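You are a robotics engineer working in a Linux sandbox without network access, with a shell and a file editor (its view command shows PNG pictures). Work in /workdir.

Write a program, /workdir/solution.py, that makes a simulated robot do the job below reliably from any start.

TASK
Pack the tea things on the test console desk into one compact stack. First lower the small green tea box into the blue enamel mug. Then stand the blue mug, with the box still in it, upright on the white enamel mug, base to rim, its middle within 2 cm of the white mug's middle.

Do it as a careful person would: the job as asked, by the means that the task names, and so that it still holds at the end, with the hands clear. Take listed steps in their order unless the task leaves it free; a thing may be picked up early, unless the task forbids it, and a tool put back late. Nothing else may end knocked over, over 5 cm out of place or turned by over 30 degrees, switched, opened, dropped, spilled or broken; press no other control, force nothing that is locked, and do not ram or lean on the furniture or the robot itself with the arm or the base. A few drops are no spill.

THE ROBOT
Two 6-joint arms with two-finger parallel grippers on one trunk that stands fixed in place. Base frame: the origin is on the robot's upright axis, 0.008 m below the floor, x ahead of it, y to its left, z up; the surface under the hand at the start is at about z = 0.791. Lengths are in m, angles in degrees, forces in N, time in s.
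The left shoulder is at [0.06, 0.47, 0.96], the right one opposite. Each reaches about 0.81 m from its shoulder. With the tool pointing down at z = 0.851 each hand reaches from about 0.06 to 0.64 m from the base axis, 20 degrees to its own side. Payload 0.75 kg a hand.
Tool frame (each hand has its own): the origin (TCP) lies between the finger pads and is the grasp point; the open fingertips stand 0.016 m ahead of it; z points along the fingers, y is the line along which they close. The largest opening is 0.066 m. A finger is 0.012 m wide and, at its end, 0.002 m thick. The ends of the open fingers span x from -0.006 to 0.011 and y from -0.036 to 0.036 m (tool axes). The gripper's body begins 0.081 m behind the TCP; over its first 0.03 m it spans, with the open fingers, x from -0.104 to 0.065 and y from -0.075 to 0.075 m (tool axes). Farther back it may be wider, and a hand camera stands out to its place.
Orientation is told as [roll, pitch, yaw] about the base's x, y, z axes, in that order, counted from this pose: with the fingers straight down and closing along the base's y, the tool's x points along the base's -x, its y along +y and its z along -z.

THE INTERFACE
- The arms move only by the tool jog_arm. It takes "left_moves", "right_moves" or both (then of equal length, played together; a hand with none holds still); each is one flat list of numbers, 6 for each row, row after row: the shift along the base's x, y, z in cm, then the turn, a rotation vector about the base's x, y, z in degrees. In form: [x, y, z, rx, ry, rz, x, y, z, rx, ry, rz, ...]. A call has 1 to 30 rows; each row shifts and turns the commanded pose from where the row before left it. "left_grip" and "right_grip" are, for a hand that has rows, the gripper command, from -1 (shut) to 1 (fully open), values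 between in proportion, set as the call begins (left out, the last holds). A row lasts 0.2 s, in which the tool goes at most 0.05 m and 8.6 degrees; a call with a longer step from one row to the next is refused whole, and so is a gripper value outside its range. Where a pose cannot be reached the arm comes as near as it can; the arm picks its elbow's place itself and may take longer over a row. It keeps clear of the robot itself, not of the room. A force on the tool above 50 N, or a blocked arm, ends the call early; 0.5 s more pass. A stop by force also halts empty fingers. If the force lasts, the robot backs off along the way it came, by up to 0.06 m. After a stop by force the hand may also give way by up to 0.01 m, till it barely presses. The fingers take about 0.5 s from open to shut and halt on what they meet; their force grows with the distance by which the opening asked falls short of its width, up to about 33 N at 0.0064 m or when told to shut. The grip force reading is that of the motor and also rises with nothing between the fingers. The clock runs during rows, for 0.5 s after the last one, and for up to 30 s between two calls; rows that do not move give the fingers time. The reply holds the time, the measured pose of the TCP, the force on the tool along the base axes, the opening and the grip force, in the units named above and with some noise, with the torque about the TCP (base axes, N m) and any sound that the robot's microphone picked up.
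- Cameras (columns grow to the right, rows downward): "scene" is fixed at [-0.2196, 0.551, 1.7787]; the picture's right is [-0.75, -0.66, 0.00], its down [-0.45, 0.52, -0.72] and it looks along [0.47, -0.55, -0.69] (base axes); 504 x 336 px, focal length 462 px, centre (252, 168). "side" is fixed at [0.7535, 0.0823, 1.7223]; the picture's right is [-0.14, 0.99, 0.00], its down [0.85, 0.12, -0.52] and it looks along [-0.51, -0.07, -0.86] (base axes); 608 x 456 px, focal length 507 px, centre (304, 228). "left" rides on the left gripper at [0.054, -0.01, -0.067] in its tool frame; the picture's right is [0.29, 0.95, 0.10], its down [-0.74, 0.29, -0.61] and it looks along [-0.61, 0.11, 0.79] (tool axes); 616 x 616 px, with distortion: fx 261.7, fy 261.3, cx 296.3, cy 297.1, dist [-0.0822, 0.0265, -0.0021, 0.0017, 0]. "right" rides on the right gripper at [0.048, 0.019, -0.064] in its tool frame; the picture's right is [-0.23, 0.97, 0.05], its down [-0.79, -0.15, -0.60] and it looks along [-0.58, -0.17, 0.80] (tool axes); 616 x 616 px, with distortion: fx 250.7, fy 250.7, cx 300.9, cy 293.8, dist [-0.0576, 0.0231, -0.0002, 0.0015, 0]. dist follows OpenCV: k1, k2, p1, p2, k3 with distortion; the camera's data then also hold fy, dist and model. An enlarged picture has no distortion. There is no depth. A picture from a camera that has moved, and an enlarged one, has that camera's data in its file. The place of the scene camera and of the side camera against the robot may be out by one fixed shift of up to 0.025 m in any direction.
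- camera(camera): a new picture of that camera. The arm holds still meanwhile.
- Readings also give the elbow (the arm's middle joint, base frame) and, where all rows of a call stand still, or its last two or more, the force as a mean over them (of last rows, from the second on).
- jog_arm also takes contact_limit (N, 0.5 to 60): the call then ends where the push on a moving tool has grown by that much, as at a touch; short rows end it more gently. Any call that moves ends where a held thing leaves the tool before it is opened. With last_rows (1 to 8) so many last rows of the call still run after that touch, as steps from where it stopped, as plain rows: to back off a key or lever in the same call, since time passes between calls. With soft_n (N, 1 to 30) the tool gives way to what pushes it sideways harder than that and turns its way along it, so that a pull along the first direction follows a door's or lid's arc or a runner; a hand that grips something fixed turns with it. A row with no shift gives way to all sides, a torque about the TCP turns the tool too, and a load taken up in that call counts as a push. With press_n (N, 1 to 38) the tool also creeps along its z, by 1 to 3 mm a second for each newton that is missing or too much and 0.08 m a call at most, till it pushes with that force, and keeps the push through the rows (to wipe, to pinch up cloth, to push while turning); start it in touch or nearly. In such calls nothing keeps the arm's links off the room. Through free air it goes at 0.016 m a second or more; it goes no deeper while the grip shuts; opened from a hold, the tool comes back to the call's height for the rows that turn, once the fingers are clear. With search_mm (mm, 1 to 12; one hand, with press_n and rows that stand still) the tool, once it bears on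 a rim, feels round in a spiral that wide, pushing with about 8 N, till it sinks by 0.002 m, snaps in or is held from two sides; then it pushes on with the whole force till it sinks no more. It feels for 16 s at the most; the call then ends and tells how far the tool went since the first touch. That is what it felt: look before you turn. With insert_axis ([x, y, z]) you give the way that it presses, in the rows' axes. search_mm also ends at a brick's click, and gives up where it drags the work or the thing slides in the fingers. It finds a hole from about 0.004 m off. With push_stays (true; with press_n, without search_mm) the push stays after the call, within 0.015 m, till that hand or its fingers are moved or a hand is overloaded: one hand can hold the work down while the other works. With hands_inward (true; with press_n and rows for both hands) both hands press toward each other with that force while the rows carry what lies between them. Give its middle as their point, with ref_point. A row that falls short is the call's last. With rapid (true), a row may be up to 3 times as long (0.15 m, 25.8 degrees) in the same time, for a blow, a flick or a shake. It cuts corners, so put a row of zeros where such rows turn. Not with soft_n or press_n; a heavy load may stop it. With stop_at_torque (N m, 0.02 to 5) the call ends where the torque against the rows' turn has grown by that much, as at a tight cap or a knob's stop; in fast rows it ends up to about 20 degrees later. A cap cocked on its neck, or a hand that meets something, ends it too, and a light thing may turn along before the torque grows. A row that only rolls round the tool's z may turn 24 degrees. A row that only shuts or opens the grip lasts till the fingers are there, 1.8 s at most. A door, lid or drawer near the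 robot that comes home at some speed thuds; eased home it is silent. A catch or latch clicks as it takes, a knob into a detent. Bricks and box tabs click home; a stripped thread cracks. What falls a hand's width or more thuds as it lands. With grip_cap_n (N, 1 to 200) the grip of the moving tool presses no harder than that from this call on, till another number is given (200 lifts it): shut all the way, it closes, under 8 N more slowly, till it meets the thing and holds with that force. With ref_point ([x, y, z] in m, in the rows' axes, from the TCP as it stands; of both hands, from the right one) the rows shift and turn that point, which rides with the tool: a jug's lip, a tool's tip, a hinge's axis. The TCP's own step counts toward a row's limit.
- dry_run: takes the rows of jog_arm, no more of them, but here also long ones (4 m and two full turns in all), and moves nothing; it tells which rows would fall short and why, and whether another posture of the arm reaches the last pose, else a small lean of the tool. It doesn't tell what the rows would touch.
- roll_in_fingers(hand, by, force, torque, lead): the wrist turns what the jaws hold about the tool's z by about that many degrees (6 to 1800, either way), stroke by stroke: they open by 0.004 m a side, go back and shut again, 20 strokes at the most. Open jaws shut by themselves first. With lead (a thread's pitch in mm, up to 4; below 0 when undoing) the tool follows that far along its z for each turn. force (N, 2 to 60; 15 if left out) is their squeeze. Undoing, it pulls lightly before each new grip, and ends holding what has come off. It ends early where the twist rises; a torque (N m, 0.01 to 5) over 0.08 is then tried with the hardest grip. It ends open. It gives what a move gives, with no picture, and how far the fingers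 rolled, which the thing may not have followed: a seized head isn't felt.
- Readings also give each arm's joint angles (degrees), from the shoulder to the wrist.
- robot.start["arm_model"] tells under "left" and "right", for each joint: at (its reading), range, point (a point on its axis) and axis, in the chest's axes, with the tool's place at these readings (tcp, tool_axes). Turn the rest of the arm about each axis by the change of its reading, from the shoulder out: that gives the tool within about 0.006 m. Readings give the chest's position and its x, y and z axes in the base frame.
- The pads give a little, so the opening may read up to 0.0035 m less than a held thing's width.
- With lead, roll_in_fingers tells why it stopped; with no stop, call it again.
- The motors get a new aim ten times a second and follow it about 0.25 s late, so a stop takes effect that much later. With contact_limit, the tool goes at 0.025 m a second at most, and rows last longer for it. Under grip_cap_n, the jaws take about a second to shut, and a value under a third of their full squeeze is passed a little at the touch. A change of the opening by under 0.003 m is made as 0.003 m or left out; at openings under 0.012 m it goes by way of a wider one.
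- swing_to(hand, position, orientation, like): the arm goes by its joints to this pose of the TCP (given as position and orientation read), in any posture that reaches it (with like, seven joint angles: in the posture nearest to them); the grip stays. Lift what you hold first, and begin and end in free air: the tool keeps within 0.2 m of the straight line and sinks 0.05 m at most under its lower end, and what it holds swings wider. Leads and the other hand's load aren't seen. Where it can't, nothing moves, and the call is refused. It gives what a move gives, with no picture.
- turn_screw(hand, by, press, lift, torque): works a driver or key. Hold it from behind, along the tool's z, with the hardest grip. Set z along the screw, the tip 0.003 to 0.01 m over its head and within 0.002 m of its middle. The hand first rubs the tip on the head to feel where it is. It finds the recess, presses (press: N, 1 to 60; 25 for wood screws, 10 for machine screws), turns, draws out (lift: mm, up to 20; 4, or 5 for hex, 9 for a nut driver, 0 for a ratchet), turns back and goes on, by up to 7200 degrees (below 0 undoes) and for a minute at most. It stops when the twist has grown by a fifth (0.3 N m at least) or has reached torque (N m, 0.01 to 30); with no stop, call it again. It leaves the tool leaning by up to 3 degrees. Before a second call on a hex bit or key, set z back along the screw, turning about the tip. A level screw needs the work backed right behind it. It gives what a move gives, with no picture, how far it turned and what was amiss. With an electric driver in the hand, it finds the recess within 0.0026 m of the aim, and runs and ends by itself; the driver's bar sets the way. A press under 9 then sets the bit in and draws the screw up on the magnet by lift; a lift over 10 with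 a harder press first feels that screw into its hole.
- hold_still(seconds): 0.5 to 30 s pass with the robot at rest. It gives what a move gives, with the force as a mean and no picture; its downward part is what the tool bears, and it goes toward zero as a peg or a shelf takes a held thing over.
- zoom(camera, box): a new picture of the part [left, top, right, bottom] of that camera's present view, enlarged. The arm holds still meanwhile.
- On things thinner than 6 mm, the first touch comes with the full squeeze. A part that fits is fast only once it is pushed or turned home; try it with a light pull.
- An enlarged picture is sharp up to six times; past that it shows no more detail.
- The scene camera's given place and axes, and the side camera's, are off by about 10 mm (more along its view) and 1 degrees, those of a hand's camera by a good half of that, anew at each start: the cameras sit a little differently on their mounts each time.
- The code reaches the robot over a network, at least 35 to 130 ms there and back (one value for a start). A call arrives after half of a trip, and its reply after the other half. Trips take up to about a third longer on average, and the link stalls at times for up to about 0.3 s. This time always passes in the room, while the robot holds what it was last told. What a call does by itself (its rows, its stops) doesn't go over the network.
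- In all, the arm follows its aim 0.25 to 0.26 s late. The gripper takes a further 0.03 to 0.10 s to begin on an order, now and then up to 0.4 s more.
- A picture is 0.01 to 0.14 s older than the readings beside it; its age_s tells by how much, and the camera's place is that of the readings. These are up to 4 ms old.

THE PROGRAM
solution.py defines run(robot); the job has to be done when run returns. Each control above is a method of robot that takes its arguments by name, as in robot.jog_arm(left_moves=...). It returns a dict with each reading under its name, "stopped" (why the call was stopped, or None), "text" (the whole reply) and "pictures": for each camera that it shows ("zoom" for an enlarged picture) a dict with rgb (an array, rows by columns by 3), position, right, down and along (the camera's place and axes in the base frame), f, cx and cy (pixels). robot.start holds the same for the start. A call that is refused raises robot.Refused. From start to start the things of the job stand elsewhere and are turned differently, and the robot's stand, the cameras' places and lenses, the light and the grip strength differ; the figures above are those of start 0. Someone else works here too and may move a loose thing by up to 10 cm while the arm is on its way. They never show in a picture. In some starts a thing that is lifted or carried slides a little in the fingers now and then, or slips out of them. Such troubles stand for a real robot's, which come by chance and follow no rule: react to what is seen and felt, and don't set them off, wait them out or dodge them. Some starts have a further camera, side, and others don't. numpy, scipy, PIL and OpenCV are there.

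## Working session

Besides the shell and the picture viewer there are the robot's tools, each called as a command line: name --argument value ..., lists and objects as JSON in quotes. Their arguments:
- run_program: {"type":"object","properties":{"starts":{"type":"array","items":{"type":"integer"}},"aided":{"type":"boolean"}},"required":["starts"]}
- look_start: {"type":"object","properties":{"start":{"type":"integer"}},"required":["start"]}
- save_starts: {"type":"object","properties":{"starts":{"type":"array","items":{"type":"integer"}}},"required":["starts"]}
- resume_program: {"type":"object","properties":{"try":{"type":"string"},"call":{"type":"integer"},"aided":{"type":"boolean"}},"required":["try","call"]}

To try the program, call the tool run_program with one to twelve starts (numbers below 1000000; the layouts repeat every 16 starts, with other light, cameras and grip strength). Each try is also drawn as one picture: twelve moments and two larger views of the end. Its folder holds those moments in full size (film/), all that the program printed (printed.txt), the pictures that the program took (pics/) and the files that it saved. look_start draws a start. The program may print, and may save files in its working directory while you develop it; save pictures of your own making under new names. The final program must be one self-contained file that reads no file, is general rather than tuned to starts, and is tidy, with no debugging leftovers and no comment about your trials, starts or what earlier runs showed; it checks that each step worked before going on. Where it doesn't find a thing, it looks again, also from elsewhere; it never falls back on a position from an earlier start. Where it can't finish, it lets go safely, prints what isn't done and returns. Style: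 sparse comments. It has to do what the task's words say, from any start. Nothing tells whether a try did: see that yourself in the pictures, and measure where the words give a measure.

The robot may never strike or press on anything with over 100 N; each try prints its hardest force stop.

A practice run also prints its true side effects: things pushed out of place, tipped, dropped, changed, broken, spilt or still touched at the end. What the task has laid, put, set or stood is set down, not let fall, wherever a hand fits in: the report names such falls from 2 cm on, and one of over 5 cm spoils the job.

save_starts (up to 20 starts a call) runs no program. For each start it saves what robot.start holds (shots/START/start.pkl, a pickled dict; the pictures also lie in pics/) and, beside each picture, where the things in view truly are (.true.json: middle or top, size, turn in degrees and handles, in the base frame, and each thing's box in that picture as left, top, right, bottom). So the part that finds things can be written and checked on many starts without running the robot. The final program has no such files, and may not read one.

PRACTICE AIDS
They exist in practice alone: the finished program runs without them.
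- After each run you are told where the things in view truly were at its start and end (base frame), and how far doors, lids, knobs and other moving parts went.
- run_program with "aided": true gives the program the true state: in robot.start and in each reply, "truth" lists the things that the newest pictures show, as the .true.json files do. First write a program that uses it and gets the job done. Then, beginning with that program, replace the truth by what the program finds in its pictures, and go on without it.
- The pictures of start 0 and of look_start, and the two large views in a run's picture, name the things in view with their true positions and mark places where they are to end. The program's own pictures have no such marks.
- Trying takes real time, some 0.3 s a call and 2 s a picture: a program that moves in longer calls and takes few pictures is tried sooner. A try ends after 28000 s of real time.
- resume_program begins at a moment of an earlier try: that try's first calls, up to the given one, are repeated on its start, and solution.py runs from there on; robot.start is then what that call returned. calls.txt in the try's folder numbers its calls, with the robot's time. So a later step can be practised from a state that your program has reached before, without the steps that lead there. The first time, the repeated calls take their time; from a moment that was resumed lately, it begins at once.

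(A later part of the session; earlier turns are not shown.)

```bash
cd /workdir && wc -l src/*.py dev/*.py && cat src/a_geometry.py src/b_vision.py
```

```text
   216 src/a_geometry.py
   258 src/b_vision.py
   385 src/c_world.py
   133 src/d_motion.py
   237 src/e_plan.py
   195 src/f_task.py
    18 dev/bench.py
     8 dev/calls.py
    17 dev/carve.py
    70 dev/common.py
     6 dev/dbg.py
    43 dev/err1.py
    17 dev/err2.py
    17 dev/err3.py
    45 dev/err4.py
    13 dev/exp1.py
    13 dev/fing.py
    16 dev/fing2.py
    46 dev/fing3.py
    35 dev/fing4.py
    13 dev/force.py
    23 dev/harvest.py
    61 dev/kin0.py
    17 dev/lag.py
    29 dev/logger.py
    11 dev/mont.py
    22 dev/plansim.py
    29 dev/replay.py
    33 dev/shape.py
  2026 total
"""Lower the tea box into the blue mug, then stand the blue mug on the white mug.

Outline models of the things are fitted to every camera that sees them. A Kalman filter joins
these fits and learns on the way how far the cameras and the arms are from their readings.
"""
import itertools
from collections import namedtuple

import cv2
import numpy as np
from scipy.ndimage import gaussian_filter1d, maximum_filter1d
from scipy.optimize import minimize
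from scipy.spatial import ConvexHull, cKDTree
from scipy.spatial.transform import Rotation

DEG = np.pi / 180
HANDS = ("left", "right")
SIDE = {"left": 1, "right": -1}
OTHER = {"left": "right", "right": "left"}
UP = np.array([0.0, 0.0, 1.0])
TOOL_DOWN = np.diag([-1.0, 1.0, -1.0])
FULL_OPENING = 0.066

# Proportions of the things at size 1; the size itself is measured.
MUG_HEIGHT, STACK_STEP = 0.0842, 0.08
RIM_RADIUS, RIM_LEVEL, RIM_WIDTH = 0.0452, 0.084, 0.0027
WALL_OUTER, WALL_INNER, MUG_FLOOR = 0.0435, 0.0408, 0.006
HANDLE_OFFSET = 0.016
HANDLE = np.array([[51, 0, 73], [55, 0, 74], [64, 0, 74], [72, 0, 69], [76.5, 0, 60], [76, 0, 50], [71, 0, 40],
                   [63, 0, 31], [52, 0, 24]]) / 1000
BOX_HALF = np.array([0.0292, 0.0186, 0.0451])
FLASK_RADIUS, FLASK_HEIGHT = 0.033, 0.215
DESK_HEIGHT = 0.78
PANEL_LEAN = 11 * DEG


# ---------------------------------------------------------------- geometry

def turn(vector):
    return cv2.Rodrigues(np.asarray(vector, float))[0]


def about(axis, angle):
    """Rotation matrices about a coordinate axis; the angle may be an array."""
    angle = np.asarray(angle, float)
    i, j = (axis + 1) % 3, (axis + 2) % 3
    R = np.zeros(angle.shape + (3, 3))
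    R[..., axis, axis] = 1
    R[..., i, i] = R[..., j, j] = np.cos(angle)
    R[..., j, i] = np.sin(angle)
    R[..., i, j] = -R[..., j, i]
    return R


def frame(position=(0, 0, 0), R=np.eye(3)):
    position = np.asarray(position, float)
    T = np.zeros(np.broadcast_shapes(position.shape[:-1], R.shape[:-2]) + (4, 4))
    T[..., :3, :3], T[..., :3, 3], T[..., 3, 3] = R, position, 1
    return T


def inverse(T):
    return np.linalg.inv(T)


def apply(T, points):
    return points @ np.swapaxes(T[..., :3, :3], -1, -2) + T[..., None, :3, 3]


def point(T, local):
    return T[..., :3, :3] @ np.asarray(local, float) + T[..., :3, 3]


def shifted(T, by):
    return frame(T[..., :3, 3] + by, T[..., :3, :3])


def nudge(T, by):
    return frame(T[:3, 3] + by[:3], turn(by[3:]) @ T[:3, :3])


def gap(A, B):
    """The nudge that takes pose B to pose A."""
    return np.r_[A[:3, 3] - B[:3, 3], Rotation.from_matrix(A[:3, :3] @ B[:3, :3].T).as_rotvec()]


def norm(v):
    return np.linalg.norm(v, axis=-1)


def unit(v):
    return v / np.maximum(norm(v), 1e-12)[..., None]


def wrap(angle):
    return (angle + np.pi) % (2 * np.pi) - np.pi


def yaw_of(T):
    return np.arctan2(T[..., 1, 0], T[..., 0, 0])


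def tilt_of(T):
    return np.arccos(np.clip(T[2, 2], -1, 1))


def ring(radius, z, count):
    a = np.arange(count) * 2 * np.pi / count
    return np.stack([radius * np.cos(a), radius * np.sin(a), np.full(count, z)], 1)


def corners(low, high):
    return np.array(list(itertools.product(*zip(low, high))), float)


def spread(across, up, tilt, yaw):
    return np.array([across, across, up, tilt * DEG, tilt * DEG, yaw * DEG])


class Solid:
    """A convex body, for clearances and for what hides what."""

    def __init__(self, vertices):
        self.hull = ConvexHull(vertices)
        self.planes = np.unique(self.hull.equations.round(6), axis=0)

    def points(self, step):
        ends = self.hull.points[self.hull.simplices[:, [0, 1, 1, 2, 2, 0]]].reshape(-1, 2, 3)
        return np.unique(np.concatenate([np.linspace(a, b, int(norm(b - a) / step) + 2) for a, b in ends]).round(5), axis=0)

    def distance(self, points):
        return (points @ self.planes[:, :3].T + self.planes[:, 3]).max(-1)

    def blocks(self, eye, points, margin):
        start = self.planes[:, :3] @ eye + self.planes[:, 3] - margin
        slope = (points - eye) @ self.planes[:, :3].T
        cross = -start / np.where(np.abs(slope) < 1e-12, 1e-12, slope)
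        return np.where(slope < 0, cross, 0).max(-1).clip(0) < np.where(slope >= 0, cross, 1).min(-1).clip(None, 1)


def block(low, high):
    return Solid(corners(low, high))


def post(radius, height):
    return Solid(np.r_[ring(radius, 0, 12), ring(radius, height, 12)])


# ---------------------------------------------------------------- the robot's body

FINGER_TIP = np.array([[7.2, 0, 16.6], [-2.5, 0, 16.6], [7.2, 2.2, 16.6], [-2.5, 2.2, 16.6]]) / 1000
FINGER_KNEE = np.array([[19.3, 5.8, -41], [-23, 5.8, -41], [19.3, 26.8, -41], [-23, 26.8, -41]]) / 1000
FINGER_ROOT = corners((-0.027, 0.006, -0.076), (0.028, 0.036, -0.05))
FINGERS = {side: [Solid(np.r_[FINGER_KNEE, end] * (1, side, 1)) for end in (FINGER_TIP, FINGER_ROOT)] for side in (-1, 1)}
BRACKET = np.array([[-102, 24, -81], [-119, 24, -125], [-75, 24, -145], [-60, 24, -97], [-30, 14, -100], [-30, 14, -135]]) / 1000
PALM = [Solid(np.r_[corners((-0.021, -0.076, -0.095), (0.021, 0.076, -0.074)),
                    corners((-0.035, -0.012, -0.095), (0.035, 0.012, -0.074))]),
        Solid(np.r_[BRACKET, BRACKET * (1, -1, 1)]),
        block((-0.034, -0.034, -0.225), (0.034, 0.034, -0.095))]
HAND_CAMERA = block((-0.012, -0.012, -0.024), (0.012, 0.012, 0.002))
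LINK = block((-0.032, -0.036, -0.02), (0.032, 0.036, 0.3))
STAND = block((-0.2, -0.62, 0.79), (0.2, 0.62, 0.835))


def hand_solids(tool, opening):
    fingers = [(tool @ frame((0, side * opening / 2, 0)), solid) for side in (-1, 1) for solid in FINGERS[side]]
    return fingers + [(tool, solid) for solid in PALM]


class Arm:
    """Kinematics of one arm, from the model in the start reading."""

    def __init__(self, hand, start):
        model = start["arm_model"][hand]
        points = np.array(model["point"])
        self.hand = hand
        self.signs = np.where([1, 0, 0, 1, 0, 1], np.sign(model["axis"][0][2]), 1)
        self.limits = np.sort(np.delete(model["range"], 2, 0) * DEG * self.signs[:, None], 1)
        self.shoulder = points[1] + start["chest position"]
        upper = points[3] - points[1]
        self.upper, self.fore = norm(upper), norm(points[5] - points[3])
        self.tool = norm(model["tcp"] - points[5])
        self.crank = np.arctan2(np.cross(model["axis"][1], UP) @ upper, upper[2]) - model["at"][1] * DEG

    def joints(self, reading):
        return np.delete(reading[self.hand + "_joint angles"], 2) * DEG * self.signs

    def links(self, q):
        """Frames of the upper arm, the forearm and the tool."""
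        base = about(2, q[..., 0])
        upper = frame(self.shoulder, base @ about(1, q[..., 1] + self.crank))
        fore = frame(point(upper, self.upper * UP), base @ about(1, q[..., 1] + q[..., 2]))
        R = fore[..., :3, :3] @ about(2, q[..., 3]) @ about(1, q[..., 4]) @ about(2, q[..., 5])
        return upper, fore, frame(point(fore, self.fore * UP) + self.tool * R[..., 2], R)

    def forward(self, q):
        return self.links(q)[2]

    def solve(self, T):
        """Elbow-up joint angles for tool poses, and the reach that is left over."""
        wrist = point(T, -self.tool * UP) - self.shoulder
        a, b, d = self.upper, self.fore, norm(wrist)
        heading = np.arctan2(wrist[..., 1], wrist[..., 0])
        lean = np.arctan2(norm(wrist[..., :2]), wrist[..., 2]) - np.arccos(np.clip((a * a + d * d - b * b) / (2 * a * d), -1, 1))
        fore = lean + np.arccos(np.clip((d * d - a * a - b * b) / (2 * a * b), -1, 1))
        W = np.swapaxes(about(2, heading) @ about(1, fore), -1, -2) @ T[..., :3, :3]
        q = np.stack([heading, lean - self.crank, fore - lean + self.crank, np.arctan2(W[..., 1, 2], W[..., 0, 2]),
                      np.arccos(np.clip(W[..., 2, 2], -1, 1)), np.arctan2(W[..., 2, 1], -W[..., 2, 0])], -1)
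        return q, a + b - d


def read_pose(reading, hand):
    R = Rotation.from_euler("xyz", reading[hand + "_orientation"], degrees=True).as_matrix()
    return frame(reading[hand + "_position"], R @ TOOL_DOWN)


# ---------------------------------------------------------------- pictures

class View:
    """One picture with its lens and the colour channels that the outlines are sought in."""

    def __init__(self, camera, picture):
        self.camera = camera
        axes = np.stack([picture["right"], picture["down"], picture["along"]], 1)
        self.given = frame(picture["position"], Rotation.from_matrix(axes).as_matrix())
        self.focal = np.array([picture["f"], picture.get("fy", picture["f"])])
        self.centre = np.array([picture["cx"], picture["cy"]]) - 0.5
        self.dist = picture.get("dist")
        self.height, self.width = picture["rgb"].shape[:2]
        rgb = cv2.GaussianBlur(np.asarray(picture["rgb"], np.float32), (0, 0), 0.6)
        few = rgb[::4, ::4].reshape(-1, 3)
        plain = few[(np.ptp(few, axis=1) < 0.25 * few.max(1)) & (few.mean(1) > 80)]
        rgb /= np.percentile(plain, 60, axis=0).astype(np.float32) if len(plain) > 50 else 128
        r, g, b = np.moveaxis(rgb, 2, 0).copy()
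        grey = (r + g + b) / 3
        level = grey + 0.12

        def ramp(value, low, high):
            return np.clip((value - low) / (high - low), 0, 1)

        self.channels = {
            "r": r, "b": b, "grey": grey,
            "dark": ramp(-grey, -0.9, -0.1),
            "carton": ramp(((r + g) / 2 - b) / level, 0.12, 0.42),
            "green": ramp((g - b) / level, 0.22, 0.36) * ramp((g - r) / level, -0.08, -0.02),
            "blue": ramp((b - r) / level, 0.08, 0.36),
            "bluish": ramp((b - r) / level, -0.04, 0.3),
            "tea": ramp((r - np.maximum(g, b)) / level, 0.08, 0.22),
        }

    def pixels(self, points):
        """Pixels of points given in the camera's axes; those behind it land far outside."""
        depth = points[..., 2]
        x, y = (np.where(depth > 0.005, points[..., i] / np.maximum(depth, 0.005), 9).clip(-9, 9) for i in (0, 1))
        if self.dist is not None:
            k1, k2, p1, p2, k3 = self.dist
            r2 = np.minimum(x * x + y * y, 5)
            bend = 1 + r2 * (k1 + r2 * (k2 + r2 * k3))
            x, y = (x * bend + 2 * p1 * x * y + p2 * (r2 + 2 * x * x),
                    y * bend + 2 * p2 * x * y + p1 * (r2 + 2 * y * y))
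        return np.stack([x, y], -1) * self.focal + self.centre

    def shows(self, pixels):
        return ((pixels >= 2) & (pixels <= (self.width - 3, self.height - 3))).all(-1)

    def sample(self, channel, pixels):
        flat = pixels.reshape(-1, 2).astype(np.float32)
        padded = np.pad(flat, ((0, 1024 - len(flat) % 1024), (0, 0))).reshape(-1, 1024, 2)
        values = cv2.remap(self.channels[channel], padded, None, cv2.INTER_LINEAR, borderMode=cv2.BORDER_REPLICATE)
        return values.ravel()[:len(flat)].reshape(pixels.shape[:-1])


def along_edges(starts, ends, step):
    counts = np.maximum(norm(ends - starts) // step, 1).astype(int)
    share = np.concatenate([(np.arange(n) + 0.5) / n for n in counts])[:, None]
    starts, ends = np.repeat(starts, counts, 0), np.repeat(ends, counts, 0)
    return starts + share * (ends - starts), unit(ends - starts)


def silhouette(vertices, eye):
    """Edges round a convex body, running clockwise in the picture of an eye."""
    ahead = unit(vertices.mean(0) - eye)
    right = unit(np.cross((0.3, 0.5, 0.81), ahead))
    rays = vertices - eye
    flat = np.stack([rays @ right, rays @ np.cross(ahead, right)], 1) / np.maximum(rays @ ahead, 1e-3)[:, None]
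    hull = vertices[cv2.convexHull((1000 * flat).astype(np.float32), returnPoints=False)[:, 0]]
    return hull, np.roll(hull, -1, 0)


BOX_VERTICES = np.concatenate([corners(-half, half) for half in BOX_HALF - 0.003 * (1 - np.eye(3))])
MUG_VERTICES = np.concatenate([ring(radius, z, 48) for radius, z in (
    (WALL_OUTER - 0.007, 0), (WALL_OUTER - 0.002, 0.003), (WALL_OUTER, 0.009), (WALL_OUTER, MUG_HEIGHT))])


def outline(name, eye, size):
    """Pieces (points, tangents, channel, is a dark line) of a thing's outline as an eye sees it.

    For the fingers, the size is their opening.
    """
    if name == "fingers":
        starts = np.array([FINGER_KNEE[1], FINGER_TIP[1], FINGER_TIP[2]]) + (0, size / 2, 0)
        ends = np.array([FINGER_TIP[1], FINGER_TIP[0], FINGER_KNEE[2]]) + (0, size / 2, 0)
        return [(*along_edges(np.r_[starts, ends * (1, -1, 1)], np.r_[ends, starts * (1, -1, 1)], 0.002), "dark", False)]
    if name == "box":
        return [(*along_edges(*silhouette(BOX_VERTICES * size, eye), 0.003), "carton", False)]
    rim = ring(RIM_RADIUS * size, RIM_LEVEL * size, 90)
    pieces = [(rim, unit(np.cross(UP, rim)), {"blue": "b", "white": "r"}.get(name, "grey"), True)]
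    if name == "blue":
        points, tangents = along_edges(*silhouette(MUG_VERTICES * size, eye), 0.005)
        crossing = points + (eye - points) * ((rim[0, 2] - points[:, 2]) / (eye[2] - points[:, 2]))[:, None]
        clear = (norm(crossing[:, :2]) > (RIM_RADIUS + 0.005) * size) & (points[:, 2] < rim[0, 2] - 0.01)
        pieces.append((points[clear], tangents[clear], "bluish", False))
    return pieces


class Edges:
    """Edge strength along the normals of an outline, and how the outline moves with the pose."""

    def __init__(self, view, name, pose, size, hidden, reach):
        self.reach = reach
        parts = []
        for local, tangents, channel, is_line in outline(name, inverse(pose)[:3, 3], size):
            points = apply(pose, local)
            pixels = view.pixels(points)
            seen = view.shows(pixels) & ~hidden(points)
            points, pixels, tangents = points[seen], pixels[seen], tangents[seen] @ pose[:3, :3].T
            motion = (view.pixels(points[:, None] + 1e-5 * np.eye(3)) - pixels[:, None]) / 1e-5
            along = unit(np.einsum("ni,nij->nj", tangents, motion))
            normals = along[:, ::-1] * (1, -1)
            shift = np.einsum("nij,nj->ni", motion, normals)
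            step = np.maximum(0.5, 0.0003 * norm(shift))[:, None]

            def profile(at):
                ticks = (at + np.arange(-reach - 2, reach + 3) * step)[..., None] * normals[:, None]
                return sum(view.sample(channel, (pixels + k * step * along)[:, None] + ticks) for k in (-2, 0, 2)) / 3

            if is_line:
                half = np.maximum(1.1, RIM_WIDTH * size * norm(shift) / 2)[:, None]
                inner, outer = profile(-half), profile(half)
                drop, rise = (inner[:, :-4] - inner[:, 4:]).clip(0), (outer[:, 4:] - outer[:, :-4]).clip(0)
                bead = (inner[:, 4:] + outer[:, :-4] + profile(0)[:, 2:-2]) / 3
                dark = np.clip(3.5 * (1 - bead / np.maximum(inner[:, :-4], outer[:, 4:]).clip(0.1)), 0, 1)
                # The far side of a rim shows best by its inner edge, the near side by its outer edge.
                facing = -(unit(local[seen] * (1, 1, 0)) @ pose[:3, :3].T * unit(points)).sum(1)
                near = np.clip(facing / 0.3, 0, 1)[:, None]
                strength = dark * (np.sqrt(drop * rise) + np.minimum(0.1, near * rise + (1 - near) * 0.6 * drop)) / 0.08
            else:
                values = profile(0)
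                strength = (values[:, :-4] - values[:, 4:]).clip(0) / 0.15
            parts.append((strength, np.c_[shift, np.cross(points - pose[:3, 3], shift)] / step,
                          np.full(len(step), is_line), pixels))
        self.strength, self.slopes, self.is_line, self.pixels = map(np.concatenate, zip(*parts))

    def search(self, root, widths, random):
        """The nudge, out of those that are likely, that lays most of the outline on edges."""
        best = np.zeros(6)
        response = self.strength ** 2 / (self.strength ** 2 + 1.5)
        rows = np.arange(len(response))
        for width in widths:
            trials = best + width * random.normal(size=(900, 6)) @ root.T
            trials[0] = best
            blur = max(1.0, 0.2 * width * np.median(norm(self.slopes @ root)))
            soft = gaussian_filter1d(maximum_filter1d(response, int(blur) * 2 + 1), blur)
            soft[:, [0, -1]] = 0
            at = np.rint(trials @ self.slopes.T + self.reach).astype(int).clip(0, 2 * self.reach)
            best = trials[np.argsort(soft[rows, at].sum(1))[-3:]].mean(0)
        return best

    def peaks(self):
        ticks = np.arange(-self.reach, self.reach + 1)
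        at = (self.strength * np.exp(-0.5 * (ticks / self.reach) ** 2))[:, 1:-1].argmax(1) + 1
        before, top, after = (self.strength[np.arange(len(at)), at + k] for k in (-1, 0, 1))
        fine = np.clip(0.5 * (after - before) / np.maximum(2 * top - before - after, 1e-6), -1, 1)
        return ticks[at] + fine, top


def turning_about(centre, pose, across, depth, tilt):
    """Covariance of a pose in a camera's axes that is unsure about a centre; depth is a share."""
    ray = point(pose, centre)
    covariance, lever = np.diag(spread(across, across, tilt, tilt) ** 2), np.eye(6)
    covariance[:3, :3] += np.outer(ray, ray) * depth ** 2
    lever[:3, 3:] = np.cross(np.eye(3), pose[:3, 3] - ray).T
    return lever @ covariance @ lever.T


class Sighting:
    """A thing's pose in a camera's axes, fitted near a guess, and how firmly the picture holds it."""

    def __init__(self, view, name, guess, size, covariance, hidden, seed=0):
        self.view, self.name, self.size, self.pose = view, name, size, guess
        self.expected = self.matched = self.quality = 0
        root = np.linalg.cholesky(covariance)
        random = np.random.default_rng(seed)
        for reach, widths in ((70, (1.4, 0.7, 0.35)), (30, (0.5, 0.25, 0.12, 0.06))):
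            edges = Edges(view, name, self.pose, size, hidden, reach)
            self.expected = max(self.expected, len(edges.slopes))
            if len(edges.slopes) < 14:
                return
            self.pose = nudge(self.pose, edges.search(root, widths, random))
        prior = np.zeros((7, 7))
        prior[:6, :6], prior[6, 6] = 0.5 * inverse(root), 1.0
        for reach in (10, 7, 5, 5):
            edges = Edges(view, name, self.pose, size, hidden, reach)
            offsets, strength = edges.peaks()
            strong = strength > 1
            if strong.sum() < 14:
                return
            # The last column lets colour edges lie a little outside or inside the true outline.
            slopes = np.c_[edges.slopes, ~edges.is_line]
            away, step = np.r_[gap(self.pose, guess), 0], np.zeros(7)
            for tolerance in (reach, 4, 2.5, 2.5):
                closeness = strong * np.clip(1 - ((offsets - slopes @ step) / tolerance) ** 2, 0, 1)
                weights = closeness * 1.6 * np.sqrt(min(1, 14 / strong.sum()))
                step = np.linalg.lstsq(np.r_[slopes * weights[:, None], prior],
                                       np.r_[offsets * weights, -prior @ away], rcond=None)[0]
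            self.pose = nudge(self.pose, step[:6])
        self.expected, self.matched = len(offsets), int((closeness > 0.35).sum())
        self.quality = np.mean(closeness * np.minimum(strength / 3, 1)) - 0.004 * norm(prior @ away) ** 2
        rows = np.c_[slopes[:, 6], slopes[:, :6], slopes[:, :6] @ step[:6] - offsets] * weights[:, None]
        reduced = np.linalg.qr(np.r_[rows, np.eye(8)[:1]], mode="r")[1:7, 1:]
        centre = RIM_LEVEL * size * UP * (name not in ("box", "fingers"))
        model_error = reduced[:, :6] @ turning_about(centre, self.pose, 0.0003, 0.005, 0.6) @ reduced[:, :6].T
        reduced = np.linalg.solve(np.linalg.cholesky(np.eye(6) + model_error), reduced)
        self.weight, self.offset = reduced[:, :6], reduced[:, 6]

    @property
    def share(self):
        return self.matched / max(self.expected, 1)

    @property
    def good(self):
        return self.matched >= 18 and self.share >= 0.55 + 5 / self.matched

    def misfit(self, pose, size):
        return self.weight @ gap(frame(pose[:3, 3] * self.size / size, pose[:3, :3]), self.pose) + self.offset


def desk_grid(step):
    return np.stack(np.meshgrid(np.arange(0.1, 0.85, step), np.arange(-0.6, 0.6, step), 0.0, indexing="ij"), -1)[:, :, 0]


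def summits(score, apart, count):
    score = score.copy()
    for _ in range(count):
        i, j = np.unravel_index(score.argmax(), score.shape)
        yield i, j, score[i, j]
        score[max(i - apart, 0):i + apart + 1, max(j - apart, 0):j + apart + 1] = -np.inf


def dark_rings(view, camera, level, size):
    """Places of level dark rings, as a rim of the given size would have to lie to look so."""
    step, pad = 0.002, 34
    grid = desk_grid(step) + level * UP
    pixels = view.pixels(apply(inverse(camera), grid))
    flat = np.pad(view.sample("grey", pixels) * view.shows(pixels), pad + 3)
    rows, cols = grid.shape[:2]

    def cut(image, margin, di, dj, border):
        return image[margin + di:margin + di + rows + 2 * border, margin + dj:margin + dj + cols + 2 * border]

    directions = ring(1, 0, 32)[:, :2]
    lines = []
    for di, dj in np.rint(2.6 * directions[:16]).astype(int):
        depth = np.minimum(cut(flat, 3, di, dj, pad), cut(flat, 3, -di, -dj, pad)) - cut(flat, 3, 0, 0, pad)
        lines.append(cv2.dilate(np.clip(depth / 0.15 - 0.1, 0, 1), np.ones((3, 3))))
    lines = [line - 0.5 * cv2.blur(line, (15, 15)) for line in lines]
    radii = RIM_RADIUS * size * np.linspace(0.78, 1.28, 12)
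    scores = np.array([sum(cut(lines[k % 16], pad, di, dj, 0) for k, (di, dj) in
                           enumerate(np.rint(radius / step * directions).astype(int))) / 32 for radius in radii])
    eye = camera[:3, 3]
    return [eye + (grid[i, j] - eye) * RIM_RADIUS * size / radii[scores[:, i, j].argmax()]
            for i, j, score in summits(scores.max(0), 12, 5) if score > 0.25]
```

```bash
cd /workdir && cat src/c_world.py src/d_motion.py
```

```text
# ---------------------------------------------------------------- the estimate of the scene

ON_DESK = spread(0.02, 0.0002, 0.1, 0.1)
PLAY = np.array([0.0007] * 3 + [0.25 * DEG] * 3)
FLASK = post(FLASK_RADIUS, FLASK_HEIGHT)


class World:
    """Kalman filter over the things' poses and size and the errors of the cameras and arms."""

    def __init__(self, start):
        self.reading = start
        self.arms = {hand: Arm(hand, start) for hand in HANDS}
        self.mounts = {hand: inverse(read_pose(start, hand)) @ View(hand, start["pictures"][hand]).given for hand in HANDS}
        self.slots, self.things, self.flasks, self.panel = {}, {}, [], None
        self.x, self.P = np.zeros(0), np.zeros((0, 0))
        self.renew("desk", [0.07, 0.006, 0.025])
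        for camera in start["pictures"]:
            self.renew(camera, spread(0.005, 0.005, 0.6, 0.6) if camera in HANDS else spread(0.018, 0.018, 1.0, 1.0))
        for hand in HANDS:
            self.renew(hand + " joints", np.array([1.4, 0.9, 0.9, 3.0, 3.0, 3.0, 0.4, 0.7]) * DEG)
            self.renew(hand + " play", PLAY)

    def renew(self, key, sigma):
        if key not in self.slots:
            self.slots[key] = np.arange(len(sigma)) + len(self.x)
            self.x, self.P = np.pad(self.x, (0, len(sigma))), np.pad(self.P, (0, len(sigma)))
        slot = self.slots[key]
        self.x[slot] = self.P[slot] = self.P[:, slot] = 0
        self.loosen(key, sigma)

    def loosen(self, key, sigma):
        self.P[self.slots[key], self.slots[key]] += np.square(sigma)

    def value(self, key):
        return self.x[self.slots[key]]

    def put(self, name, pose, sigma, holder="desk"):
        self.things[name] = holder, inverse(self.base(holder)) @ pose
        self.renew(name, sigma)

    def size(self, name="mug"):
        return 0.96 + self.x[0] + self.x[1] * (name == "box")

    def desk(self):
        return DESK_HEIGHT * self.size() + self.x[2]

    def joint_error(self, hand, q):
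        error = self.value(hand + " joints")
        return error[:6] + (0, error[6] * np.sin(q[1]), 0, 0, error[7] * np.sin(q[1] + q[2] + q[4]), 0)

    def tool(self, hand, read=None):
        """Where the tool truly is."""
        read = read_pose(self.reading, hand) if read is None else read
        arm = self.arms[hand]
        q = arm.solve(read)[0]
        true, model = arm.forward(np.array([q + self.joint_error(hand, q), q]))
        return nudge(true @ inverse(model) @ read, self.value(hand + " play"))

    def base(self, holder):
        if holder == "desk":
            return frame(self.desk() * UP)
        return self.tool(holder) if holder in HANDS else self.pose(holder)

    def chain(self, name):
        """The thing and, in turn, whatever bears it."""
        return [name] + (self.chain(self.things[name][0]) if name in self.things else [])

    def borne_by(self, holder):
        return [name for name in self.things if holder in self.chain(name)]

    def apart_from(self, holder):
        return [name for name in self.things if holder not in self.chain(name)]

    def forget(self, name):
        for each in self.borne_by(name):
            del self.things[each]

    def pose(self, name):
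        if name not in self.things:
            raise Setback(f"the {LABELS[name]} is not where it was expected")
        holder, anchor = self.things[name]
        return self.base(holder) @ nudge(anchor, self.value(name))

    def mount(self, hand):
        return nudge(self.mounts[hand], self.value(hand))

    def camera(self, view):
        if view.camera not in HANDS:
            return nudge(view.given, self.value(view.camera))
        return self.tool(view.camera, view.given @ inverse(self.mounts[view.camera])) @ self.mount(view.camera)

    def opening(self, hand):
        return self.reading[hand + "_gripper_width"]

    def expect(self, view, name):
        """A thing's pose in the camera's axes, and its size."""
        if name == "fingers":
            return inverse(self.mount(view.camera)), self.opening(view.camera)
        return inverse(self.camera(view)) @ self.pose(name), self.size(name)

    def linearise(self, view, name, function):
        keys = [view.camera]
        if name != "fingers":
            *things, holder = self.chain(name)
            hands = {view.camera, holder}.intersection(HANDS)
            keys += ["desk"] + things + [hand + part for hand in hands for part in (" joints", " play")]
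        value, slopes = function(*self.expect(view, name)), np.zeros((6, len(self.x)))
        for i in np.concatenate([self.slots[key] for key in keys]):
            self.x[i] += 1e-6
            slopes[:, i] = (function(*self.expect(view, name)) - value) / 1e-6
            self.x[i] -= 1e-6
        return value, slopes

    def robot_solids(self, hand):
        tool, arm = self.tool(hand), self.arms[hand]
        upper, fore, _ = arm.links(arm.solve(tool)[0])
        return hand_solids(tool, self.opening(hand)) + [(upper, LINK), (fore, LINK)]

    def hider(self, view, name):
        """A test of which points, in the camera's axes, lie behind something other than the thing."""
        camera, size = self.camera(view), self.size()
        others = {other: self.pose(other) for other in self.things if other != name}
        solids = [(np.eye(4), STAND)] + [(frame(foot), FLASK) for foot in self.flasks]
        if name != "fingers":
            solids += self.robot_solids("left") + self.robot_solids("right")
            solids += [(self.tool(hand) @ self.mount(hand), HAND_CAMERA) for hand in HANDS if hand != view.camera]
        if "box" in others:
            solids.append((others.pop("box"), block(-BOX_HALF * size, BOX_HALF * size)))
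        solids = [(inverse(pose) @ camera, solid) for pose, solid in solids]
        mugs = [inverse(pose) @ camera for pose in others.values()]

        def hidden(points):
            out = np.zeros(len(points), bool)
            for T, solid in solids:
                out |= solid.blocks(T[:3, 3], apply(T, points), 0.0015)
            for T in mugs:
                eye, rays = T[:3, 3], apply(T, points) - T[:3, 3]
                a, b = norm(rays[:, :2]) ** 2 + 1e-12, rays[:, :2] @ eye[:2]
                for radius in (WALL_OUTER * size - 0.001, RIM_RADIUS * size + 0.002):
                    root = b * b - a * (eye[:2] @ eye[:2] - radius ** 2)
                    for sign in (-1, 1):
                        share = (-b + sign * np.sqrt(np.abs(root))) / a
                        z = eye[2] + share * rays[:, 2]
                        out |= (root > 0) & (share > 0) & (share < 1) & (z > 0.004) & (z < MUG_HEIGHT * size + 0.003)
            return out

        return hidden

    def sight(self, view, name):
        pose, size = self.expect(view, name)
        _, slopes = self.linearise(view, name, lambda T, s: gap(frame(T[:3, 3] * size / s, T[:3, :3]), pose))
        covariance = slopes @ self.P @ slopes.T + np.diag(spread(0.001, 0.001, 0.5, 0.5) ** 2)
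        hidden, fits = self.hider(view, name), []
        while len(fits) < 5 and not any(fit.quality > 0.75 for fit in fits):
            fits.append(Sighting(view, name, pose, size, covariance, hidden, len(fits)))
        return max(fits, key=lambda fit: fit.quality)

    def absorb(self, sightings):
        """Update the estimate; returns the sightings that agree with it."""
        sightings = [s for s in sightings if s.good]
        before, root = self.x.copy(), np.linalg.cholesky(self.P)
        while sightings:
            z = np.zeros(len(before))
            for _ in range(3):
                misfits, slopes = map(np.concatenate, zip(*[self.linearise(s.view, s.name, s.misfit) for s in sightings]))
                A = slopes @ root
                target, weights = A @ z - misfits, np.ones(len(misfits))
                for _ in range(8):
                    information = A.T @ (A * weights[:, None]) + np.eye(len(z))
                    z = np.linalg.solve(information, A.T @ (weights * target))
                    errors = ((A @ z - target).reshape(-1, 6) ** 2).sum(1)
                    weights = np.repeat(0.6 / (1 + errors / 15), 6)
                step = before + root @ z - self.x
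                self.x += step
                if np.abs(step).max() < 0.01:
                    break
            if errors.max() < 200:
                half = root @ np.linalg.cholesky(inverse(information))
                self.P = half @ half.T
                break
            del sightings[errors.argmax()]
            self.x = before.copy()
        return sightings

    def observe(self, views, names):
        """Fit the things near where they are expected; returns those that are not there."""
        def found(name, among):
            expected = sum(s.expected for s in sightings if s.name == name)
            return sum(s.matched for s in among if s.name == name and s.good) / max(expected, 1)

        sightings = [self.sight(view, name) for view in views for name in names]
        held = self.absorb([s for s in sightings if found(s.name, sightings) > 0.3])
        if held:
            held += self.absorb([self.sight(s.view, s.name) for s in sightings if s not in held and found(s.name, held) > 0])
        dbg_sightings(self, sightings, held)  #D
        return [name for name in names if found(name, held) < 0.45]


# ---------------------------------------------------------------- finding things afresh

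def wall_colour(sighting):
    """Which mug a rim belongs to, or None where too little of its outside shows."""
    view, pose, size = sighting.view, sighting.pose, sighting.size
    wall = np.concatenate([ring(WALL_OUTER * size, z * size, 36) for z in (0.02, 0.035, 0.05)])
    facing = (unit(wall * (1, 1, 0)) * unit(inverse(pose)[:3, 3] - wall)).sum(1) > 0.2
    pixels = view.pixels(apply(pose, wall[facing]))
    pixels = pixels[view.shows(pixels)]
    if len(pixels) < 8:
        return None
    if view.sample("blue", pixels).mean() > 0.55:
        return "blue"
    plain = (view.sample("grey", pixels) > 0.55) & (view.sample("blue", pixels) < 0.4)
    return "white" if plain.mean() > 0.6 else None


def rim_sightings(world, view, name):
    """All mug rims in a picture, each with the place of that mug's foot."""
    camera, size = world.camera(view), world.size()
    eye, level = camera[:3, 3], world.desk() + RIM_LEVEL * size
    hidden = world.hider(view, name)
    for centre in dark_rings(view, camera, level, size):
        guess = inverse(camera) @ frame(centre - RIM_LEVEL * size * UP)
        sighting = Sighting(view, "mug", guess, size, turning_about(RIM_LEVEL * size * UP, guess, 0.002, 0.03, 2.5), hidden)
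        if sighting.good and sighting.matched > 35:
            ray = point(camera @ sighting.pose, RIM_LEVEL * size * UP) - eye
            growth = eye[2] / (level - ray[2])
            if abs(growth - 1) < 0.18:
                yield sighting, (eye + growth * ray)[:2]


def find_mugs(world, views, names):
    rims = [(s, foot, wall_colour(s)) for view in views for s, foot in rim_sightings(world, view, "mug")]
    for name in names:
        def group(place):
            return [(s, colour) for s, foot, colour in rims if norm(foot - place) < 0.07 and colour in (name, None)]

        taken = [world.pose(other)[:2, 3] for other in ("blue", "white") if other in world.things]
        places = [foot for _, foot, colour in rims if colour == name and all(norm(foot - t) > 0.06 for t in taken)]
        if places:
            place = max(places, key=lambda p: sum(s.matched * s.share ** 2 for s, _ in group(p)))
            world.put(name, frame(np.r_[place, world.desk()]), ON_DESK * (2, 2, 1, 1, 1, 1))
            for sighting, _ in group(place):
                sighting.name = name
            if not world.absorb([s for s, _ in group(place)]):
                del world.things[name]


def colour_votes(world, views, channel, heights, combine=np.mean):
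    """The places of the desk over which two or more cameras agree best that a colour stands."""
    grid, layers = desk_grid(0.004) + world.desk() * UP, []
    for height in heights:
        pixels = [view.pixels(apply(inverse(world.camera(view)), grid + height * UP)) for view in views]
        votes = np.array([view.sample(channel, p) * view.shows(p) for view, p in zip(views, pixels)])
        layers.append(cv2.GaussianBlur(votes.sum(0) - 0.8 * votes.max(0), (0, 0), 3))
    return [(grid[i, j], value) for i, j, value in summits(combine(layers, axis=0), 18, 3)]


class Blob:
    """Lays a convex body over a colour in several pictures at once."""

    def __init__(self, world, views, vertices, worth):
        self.vertices, self.cameras = vertices, [(view, inverse(world.camera(view))) for view in views]
        for view in views:
            view.channels["area"] = np.cumsum(worth(view.channels), 1, np.float32)

    def uncovered(self, pose):
        total = 0
        for view, camera in self.cameras:
            T = camera @ pose
            pixels = view.pixels(apply(T, along_edges(*silhouette(self.vertices, inverse(T)[:3, 3]), 0.003)[0]))
            pixels = pixels.clip(0, (view.width - 1, view.height - 1))
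            rise = (np.roll(pixels[:, 1], -1) - np.roll(pixels[:, 1], 1)) / 2
            total -= view.sample("area", pixels) @ rise * abs(T[2, 3]) ** 3 / norm(T[:3, 3]) / view.focal[0] ** 2
        return 1e4 * total

    def improve(self, pose, axes):
        basis = np.diag([0.008] * 3 + [12 * DEG] * 3)[axes]
        best = minimize(lambda d: self.uncovered(nudge(pose, d @ basis)), np.zeros(len(axes)), method="Nelder-Mead",
                        options={"initial_simplex": np.eye(len(axes) + 1)[:, 1:], "xatol": 0.1, "fatol": 0.2})
        return nudge(pose, best.x @ basis)


def find_box(world, views):
    def worth(colours):
        may_hide = np.maximum(colours["blue"], colours["dark"] > 0.5)
        return colours["carton"] - (1 - colours["carton"]) * (1 - 0.7 * may_hide)

    size = world.size("box")
    blob = Blob(world, views, BOX_VERTICES * size, worth)
    for foot, votes in colour_votes(world, views, "green", (0.012, 0.03, 0.05, 0.07)):
        if votes < 0.08:
            break
        if "blue" in world.things and norm((foot - world.pose("blue")[:3, 3])[:2]) < WALL_INNER:
            foot = point(world.pose("blue"), MUG_FLOOR * UP)
        poses = []
        for face in (np.eye(3), about(0, np.pi / 2), about(1, np.pi / 2)):
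            centre = foot + np.abs(face[2]) @ BOX_HALF * size * UP
            turned = sorted(frame(centre, about(2, np.arange(8) * np.pi / 8) @ face), key=blob.uncovered)
            poses += [blob.improve(pose, [0, 1, 5]) for pose in turned[:2]]
        for sigma in (spread(0.004, 0.001, 0.3, 5), spread(0.004, 0.004, 5, 5)):
            world.put("box", min(poses, key=blob.uncovered), sigma)
            sightings = [world.sight(view, "box") for view in views]
            if sum(s.matched for s in sightings if s.good) > 0.6 * sum(s.expected for s in sightings) and world.absorb(sightings):
                return
            poses = [blob.improve(pose, list(range(6))) for pose in poses]
        world.forget("box")


def find_handle(world, views, name):
    """Turn a mug's model to where the pictures show its handle; returns how well it shows."""
    pose, size = world.pose(name), world.size()
    yaws = np.arange(120) * 3 * DEG
    points = apply(pose @ frame(R=about(2, yaws)), along_edges(HANDLE[:-1], HANDLE[1:], 0.003)[0] * size)
    score = np.zeros(len(yaws))
    for view in views:
        local = apply(inverse(world.camera(view)), points)
        pixels = view.pixels(local)
        seen = view.shows(pixels) & ~world.hider(view, "handle")(local.reshape(-1, 3)).reshape(len(yaws), -1)
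        along = np.gradient(pixels, axis=1)
        pitch = 0.001 * view.focal[0] / np.abs(local[..., 2:])
        ticks = pixels[:, :, None] + np.arange(-9, 10)[:, None] * (unit(along)[..., ::-1] * (1, -1) * pitch)[:, :, None]
        values = gaussian_filter1d(view.sample("r", ticks), 0.8, axis=1)
        edges = np.clip(np.abs(values[..., 2:] - values[..., :-2]) / 0.07 - 0.2, 0, 1)
        colour = view.sample("blue", pixels) if name == "blue" else view.sample("grey", pixels) > 0.5
        weights = seen * norm(along / pitch) / 3
        score += (weights * (colour * edges[..., :8].max(-1) * edges[..., 9:].max(-1) - 0.35)).mean(1)
    score = gaussian_filter1d(score, 1.5, mode="wrap")
    holder, anchor = world.things[name]
    world.things[name] = holder, anchor @ frame(R=about(2, yaws[score.argmax()]))
    dbg("handle", name, round(score.max(), 2), round(np.roll(score, -score.argmax())[10:-10].max(), 2))  #D
    return score.max()


def is_bare(world, views, spot):
    """Whether the desk shows plain, with room for a mug, round a spot."""
    patch, plain = spot + np.concatenate([ring(radius, 0, 24) for radius in (0.015, 0.035, 0.055)]), []
    for view in views:
        local = apply(inverse(world.camera(view)), patch)
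        pixels = view.pixels(local)
        seen = view.shows(pixels) & ~world.hider(view, "desk")(local)
        marked = np.max([view.sample(channel, pixels) for channel in ("dark", "carton", "blue", "tea")], axis=0) > 0.6
        plain.append(seen * (1 - 2 * marked))
    votes = np.sum(plain, axis=0)
    return (votes > 0).mean() > 0.8 and (votes < 0).mean() < 0.02


def find_flasks(world, views):
    """Glass hardly shows, so a flask is found by the tea in it."""
    votes = colour_votes(world, views, "tea", (0.015, 0.035, 0.055), np.min)
    tea = np.r_[ring(0.028, 0.005, 16), ring(0.028, 0.075, 16)] * world.size()
    blob = Blob(world, views, tea, lambda colours: colours["tea"] - 0.2)
    world.flasks = [blob.improve(frame(foot), [0, 1])[:3, 3] for foot, value in votes if value > max(0.25, 0.55 * votes[0][1])]
    dbg("flask", np.array(world.flasks) * 1000, [round(float(v), 2) for f, v in votes])  #D


def find_panel(world, views):
    """The console's leaning back panel, as the plane on which the pictures agree best."""
    places = np.array([world.pose(name)[:3, 3] for name in world.things])
    middle = np.r_[places[:, :2].mean(0), world.desk()]
    cameras = [inverse(world.camera(view)) for view in views]
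    grid = np.stack(np.meshgrid(0.0, np.arange(-0.5, 0.5, 0.012), np.arange(0.05, 0.5, 0.012), indexing="ij"), -1)[0]
    for view, camera in zip(views, cameras):
        blur = 0.005 * view.focal[0] / norm(point(camera, middle))
        view.channels["soft"] = cv2.GaussianBlur(view.channels["b"], (0, 0), blur)

    def plane(yaw, behind):
        normal = about(2, yaw)[:, 0]
        return frame(middle + normal * (behind + ((places - middle) @ normal).max()), about(2, yaw) @ about(1, PANEL_LEAN))

    def discord(guess):
        details = []
        for view, camera in zip(views, cameras):
            pixels = view.pixels(apply(camera @ plane(*guess), grid))
            values = view.sample("soft", pixels)
            details.append(np.tanh((values - cv2.blur(values, (7, 7))) / 0.08) * view.shows(pixels))
        return np.sum(np.square(details)) - np.sum(sum(details) ** 2)

    rough = min(itertools.product(np.arange(-68, 69, 4) * DEG, np.arange(0.02, 0.3, 0.015)), key=discord)
    simplex = rough + np.array([[0, 0], [2 * DEG, 0], [0, 0.008]])
    best = minimize(discord, rough, method="Nelder-Mead", options={"initial_simplex": simplex, "maxfev": 40})
    world.panel = plane(*best.x)
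    dbg("panel", round(best.x[0] / DEG, 1), round(world.panel[:3, 3] @ about(2, best.x[0])[:, 0], 3), round(best.fun))  #D


# ---------------------------------------------------------------- moving and looking

FRICTION = np.array([0.15, 0.95, 0.55, 0.1, 0.25, 0.1]) * DEG
LOOKOUTS = np.array([[-45, -45, 130, 0, 65, 0], [-25, -35, 112, 0, 78, 25], [-65, -10, 88, 0, 88, -20],
                     [15, -45, 130, 0, 80, 45]]) * DEG


class Setback(Exception):
    """A step did not go as planned."""


class Body:
    """The robot's arms and cameras, worked through the estimate of the scene."""

    def __init__(self, robot):
        self.robot, self.world = robot, World(robot.start)
        self.whole = {camera: View(camera, picture) for camera, picture in robot.start["pictures"].items()}
        self.command = {hand: read_pose(robot.start, hand) for hand in HANDS}
        self.lag = {hand: np.array([-FRICTION, FRICTION]) for hand in HANDS}

    def joints(self, hand):
        return self.world.arms[hand].solve(read_pose(self.world.reading, hand))[0]

    def note(self, hand, reading):
        before = self.joints(hand)
        self.world.reading = reading
        travel = min(1.0, np.abs(self.joints(hand) - before).max() / (30 * DEG))
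        self.world.loosen(hand + " joints", np.array([0.05, 0.05, 0.1, 0.3, 0.3, 0.2, 0, 0]) * DEG * np.sqrt(travel))
        self.world.loosen(hand + " play", PLAY * np.sqrt(0.1 + travel))

    def jog(self, hand, poses, **options):
        rows = []
        for pose in poses:
            step = gap(pose, self.command[hand])
            parts = int(max(norm(step[:3]) / 0.045, norm(step[3:]) / (8 * DEG))) + 1
            rows += [np.r_[step[:3] * 100, step[3:] / DEG] / parts] * parts
            self.command[hand] = pose
        for first in range(0, len(rows), 30):
            reply = self.robot.jog_arm(**{hand + "_moves": np.ravel(rows[first:first + 30]).tolist()}, **options)
            self.note(hand, reply)
            if reply["stopped"]:
                self.command[hand] = read_pose(reply, hand)
                raise Setback(reply["stopped"])

    def follow(self, hand, path):
        """Go along joint readings, leading each joint by the lag that its friction causes."""
        lag, start = self.lag[hand], self.joints(hand)
        senses, trail = [], start
        for q in path:
            trail = np.clip(trail, q - 0.06 * DEG, q + 0.06 * DEG)
            senses.append((q - trail) / (0.06 * DEG))
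        aims = np.array(path) + lag.mean(0) + np.array(senses) * (lag[1] - lag[0]) / 2
        self.jog(hand, self.world.arms[hand].forward(np.r_[aims, aims[-1:], aims[-1:]]))
        end = self.joints(hand)
        for j in np.flatnonzero(np.abs(senses[-1]) > 0.99):
            side = int(senses[-1][j] > 0)
            short = np.clip(path[-1][j] - end[j], -0.7 * DEG, 0.7 * DEG)
            lag[side, j] += 0.8 * short
            lag[1 - side, j] += 0.3 * short
        lag[:] = lag.mean(0) + np.outer((-0.5, 0.5), np.clip(lag[1] - lag[0], 0.6 * FRICTION, 3.5 * FRICTION))

    def joints_for(self, hand, poses):
        """The joint readings at which the tool truly has these poses."""
        play = self.world.value(hand + " play")
        q, spare = self.world.arms[hand].solve(np.array([nudge(pose, -play) for pose in poses]))
        if spare.min() < 0.002:
            raise Setback("a place is out of reach")
        return np.array([each - self.world.joint_error(hand, each) for each in q])

    def line(self, hand, target, step=0.02):
        start = self.world.tool(hand)
        way = gap(target, start)
        count = int(max(norm(way[:3]), 0.2 * norm(way[3:])) / step) + 1
        self.follow(hand, self.joints_for(hand, [nudge(start, way * (k + 1) / count) for k in range(count)]))

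    def sweep(self, hand, *goals):
        path = [self.joints(hand)]
        for goal in goals:
            count = int(np.max(np.abs(goal - path[-1]) / (np.array([3.5, 4, 5, 7, 6, 8]) * DEG))) + 1
            path += list(np.linspace(path[-1], goal, count + 1)[1:])
        self.follow(hand, path[1:])

    def settle(self, hand, target, tolerance=0.0012):
        for _ in range(5):
            error = gap(target, self.world.tool(hand))
            if norm(error[:3]) + 0.05 * norm(error[3:]) < tolerance:
                break
            self.line(hand, target)

    def anchor(self, hand):
        """Give the arm an absolute command where it stands, so that its command is known."""
        pose = self.world.arms[hand].forward(self.joints(hand) + self.lag[hand].mean(0))
        angles = Rotation.from_matrix(pose[:3, :3] @ TOOL_DOWN).as_euler("xyz", degrees=True)
        try:
            self.note(hand, self.robot.swing_to(hand=hand, position=pose[:3, 3].tolist(), orientation=angles.tolist(),
                                                like=list(self.world.reading[hand + "_joint angles"])))
        except self.robot.Refused:
            return
        self.command[hand] = pose

    def grip(self, hand, opening, force=200):
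        order = float(np.clip(2 * opening / FULL_OPENING - 1, -1, 1))
        self.jog(hand, [self.command[hand]] * 7, grip_cap_n=force, **{hand + "_grip": order})

    def lookout(self, hand, which=0):
        return LOOKOUTS[which] * np.where([1, 0, 0, 1, 0, 1], SIDE[hand], 1)

    def picture(self, camera):
        self.whole[camera] = View(camera, self.robot.camera(camera=camera)["pictures"][camera])
        return self.whole[camera]

    def close_up(self, camera, names):
        """An enlarged picture of the things, or None where this camera has them out of view."""
        world, whole = self.world, self.whole[camera]
        eye = world.tool(camera) @ world.mount(camera) if camera in HANDS else world.camera(whole)
        hulls = [apply(inverse(eye) @ world.pose(name), BOX_VERTICES * 1.3 if name == "box" else
                       np.r_[ring(0.06, 0, 12), ring(0.085, 0.075, 12), ring(0.06, 0.1, 12)]) for name in names]
        pixels = [p for p in map(whole.pixels, hulls) if whole.shows(p).mean() > 0.25]
        if not pixels:
            return None
        limit = np.array([whole.width, whole.height])
        pixels = np.concatenate(pixels).clip(0, limit)
        share = max((np.ptp(pixels, axis=0) / limit).max(), 1 / 6)
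        if share > 0.7:
            return self.picture(camera)
        corner = np.clip((pixels.min(0) + pixels.max(0) - share * limit) / 2, 0, (1 - share) * limit)
        box = [int(v) for v in np.r_[corner, corner + share * limit]]
        return View(camera, self.robot.zoom(camera=camera, box=box)["pictures"]["zoom"])

    def close_ups(self, names):
        return [view for view in (self.close_up(camera, names) for camera in self.whole) if view]
```

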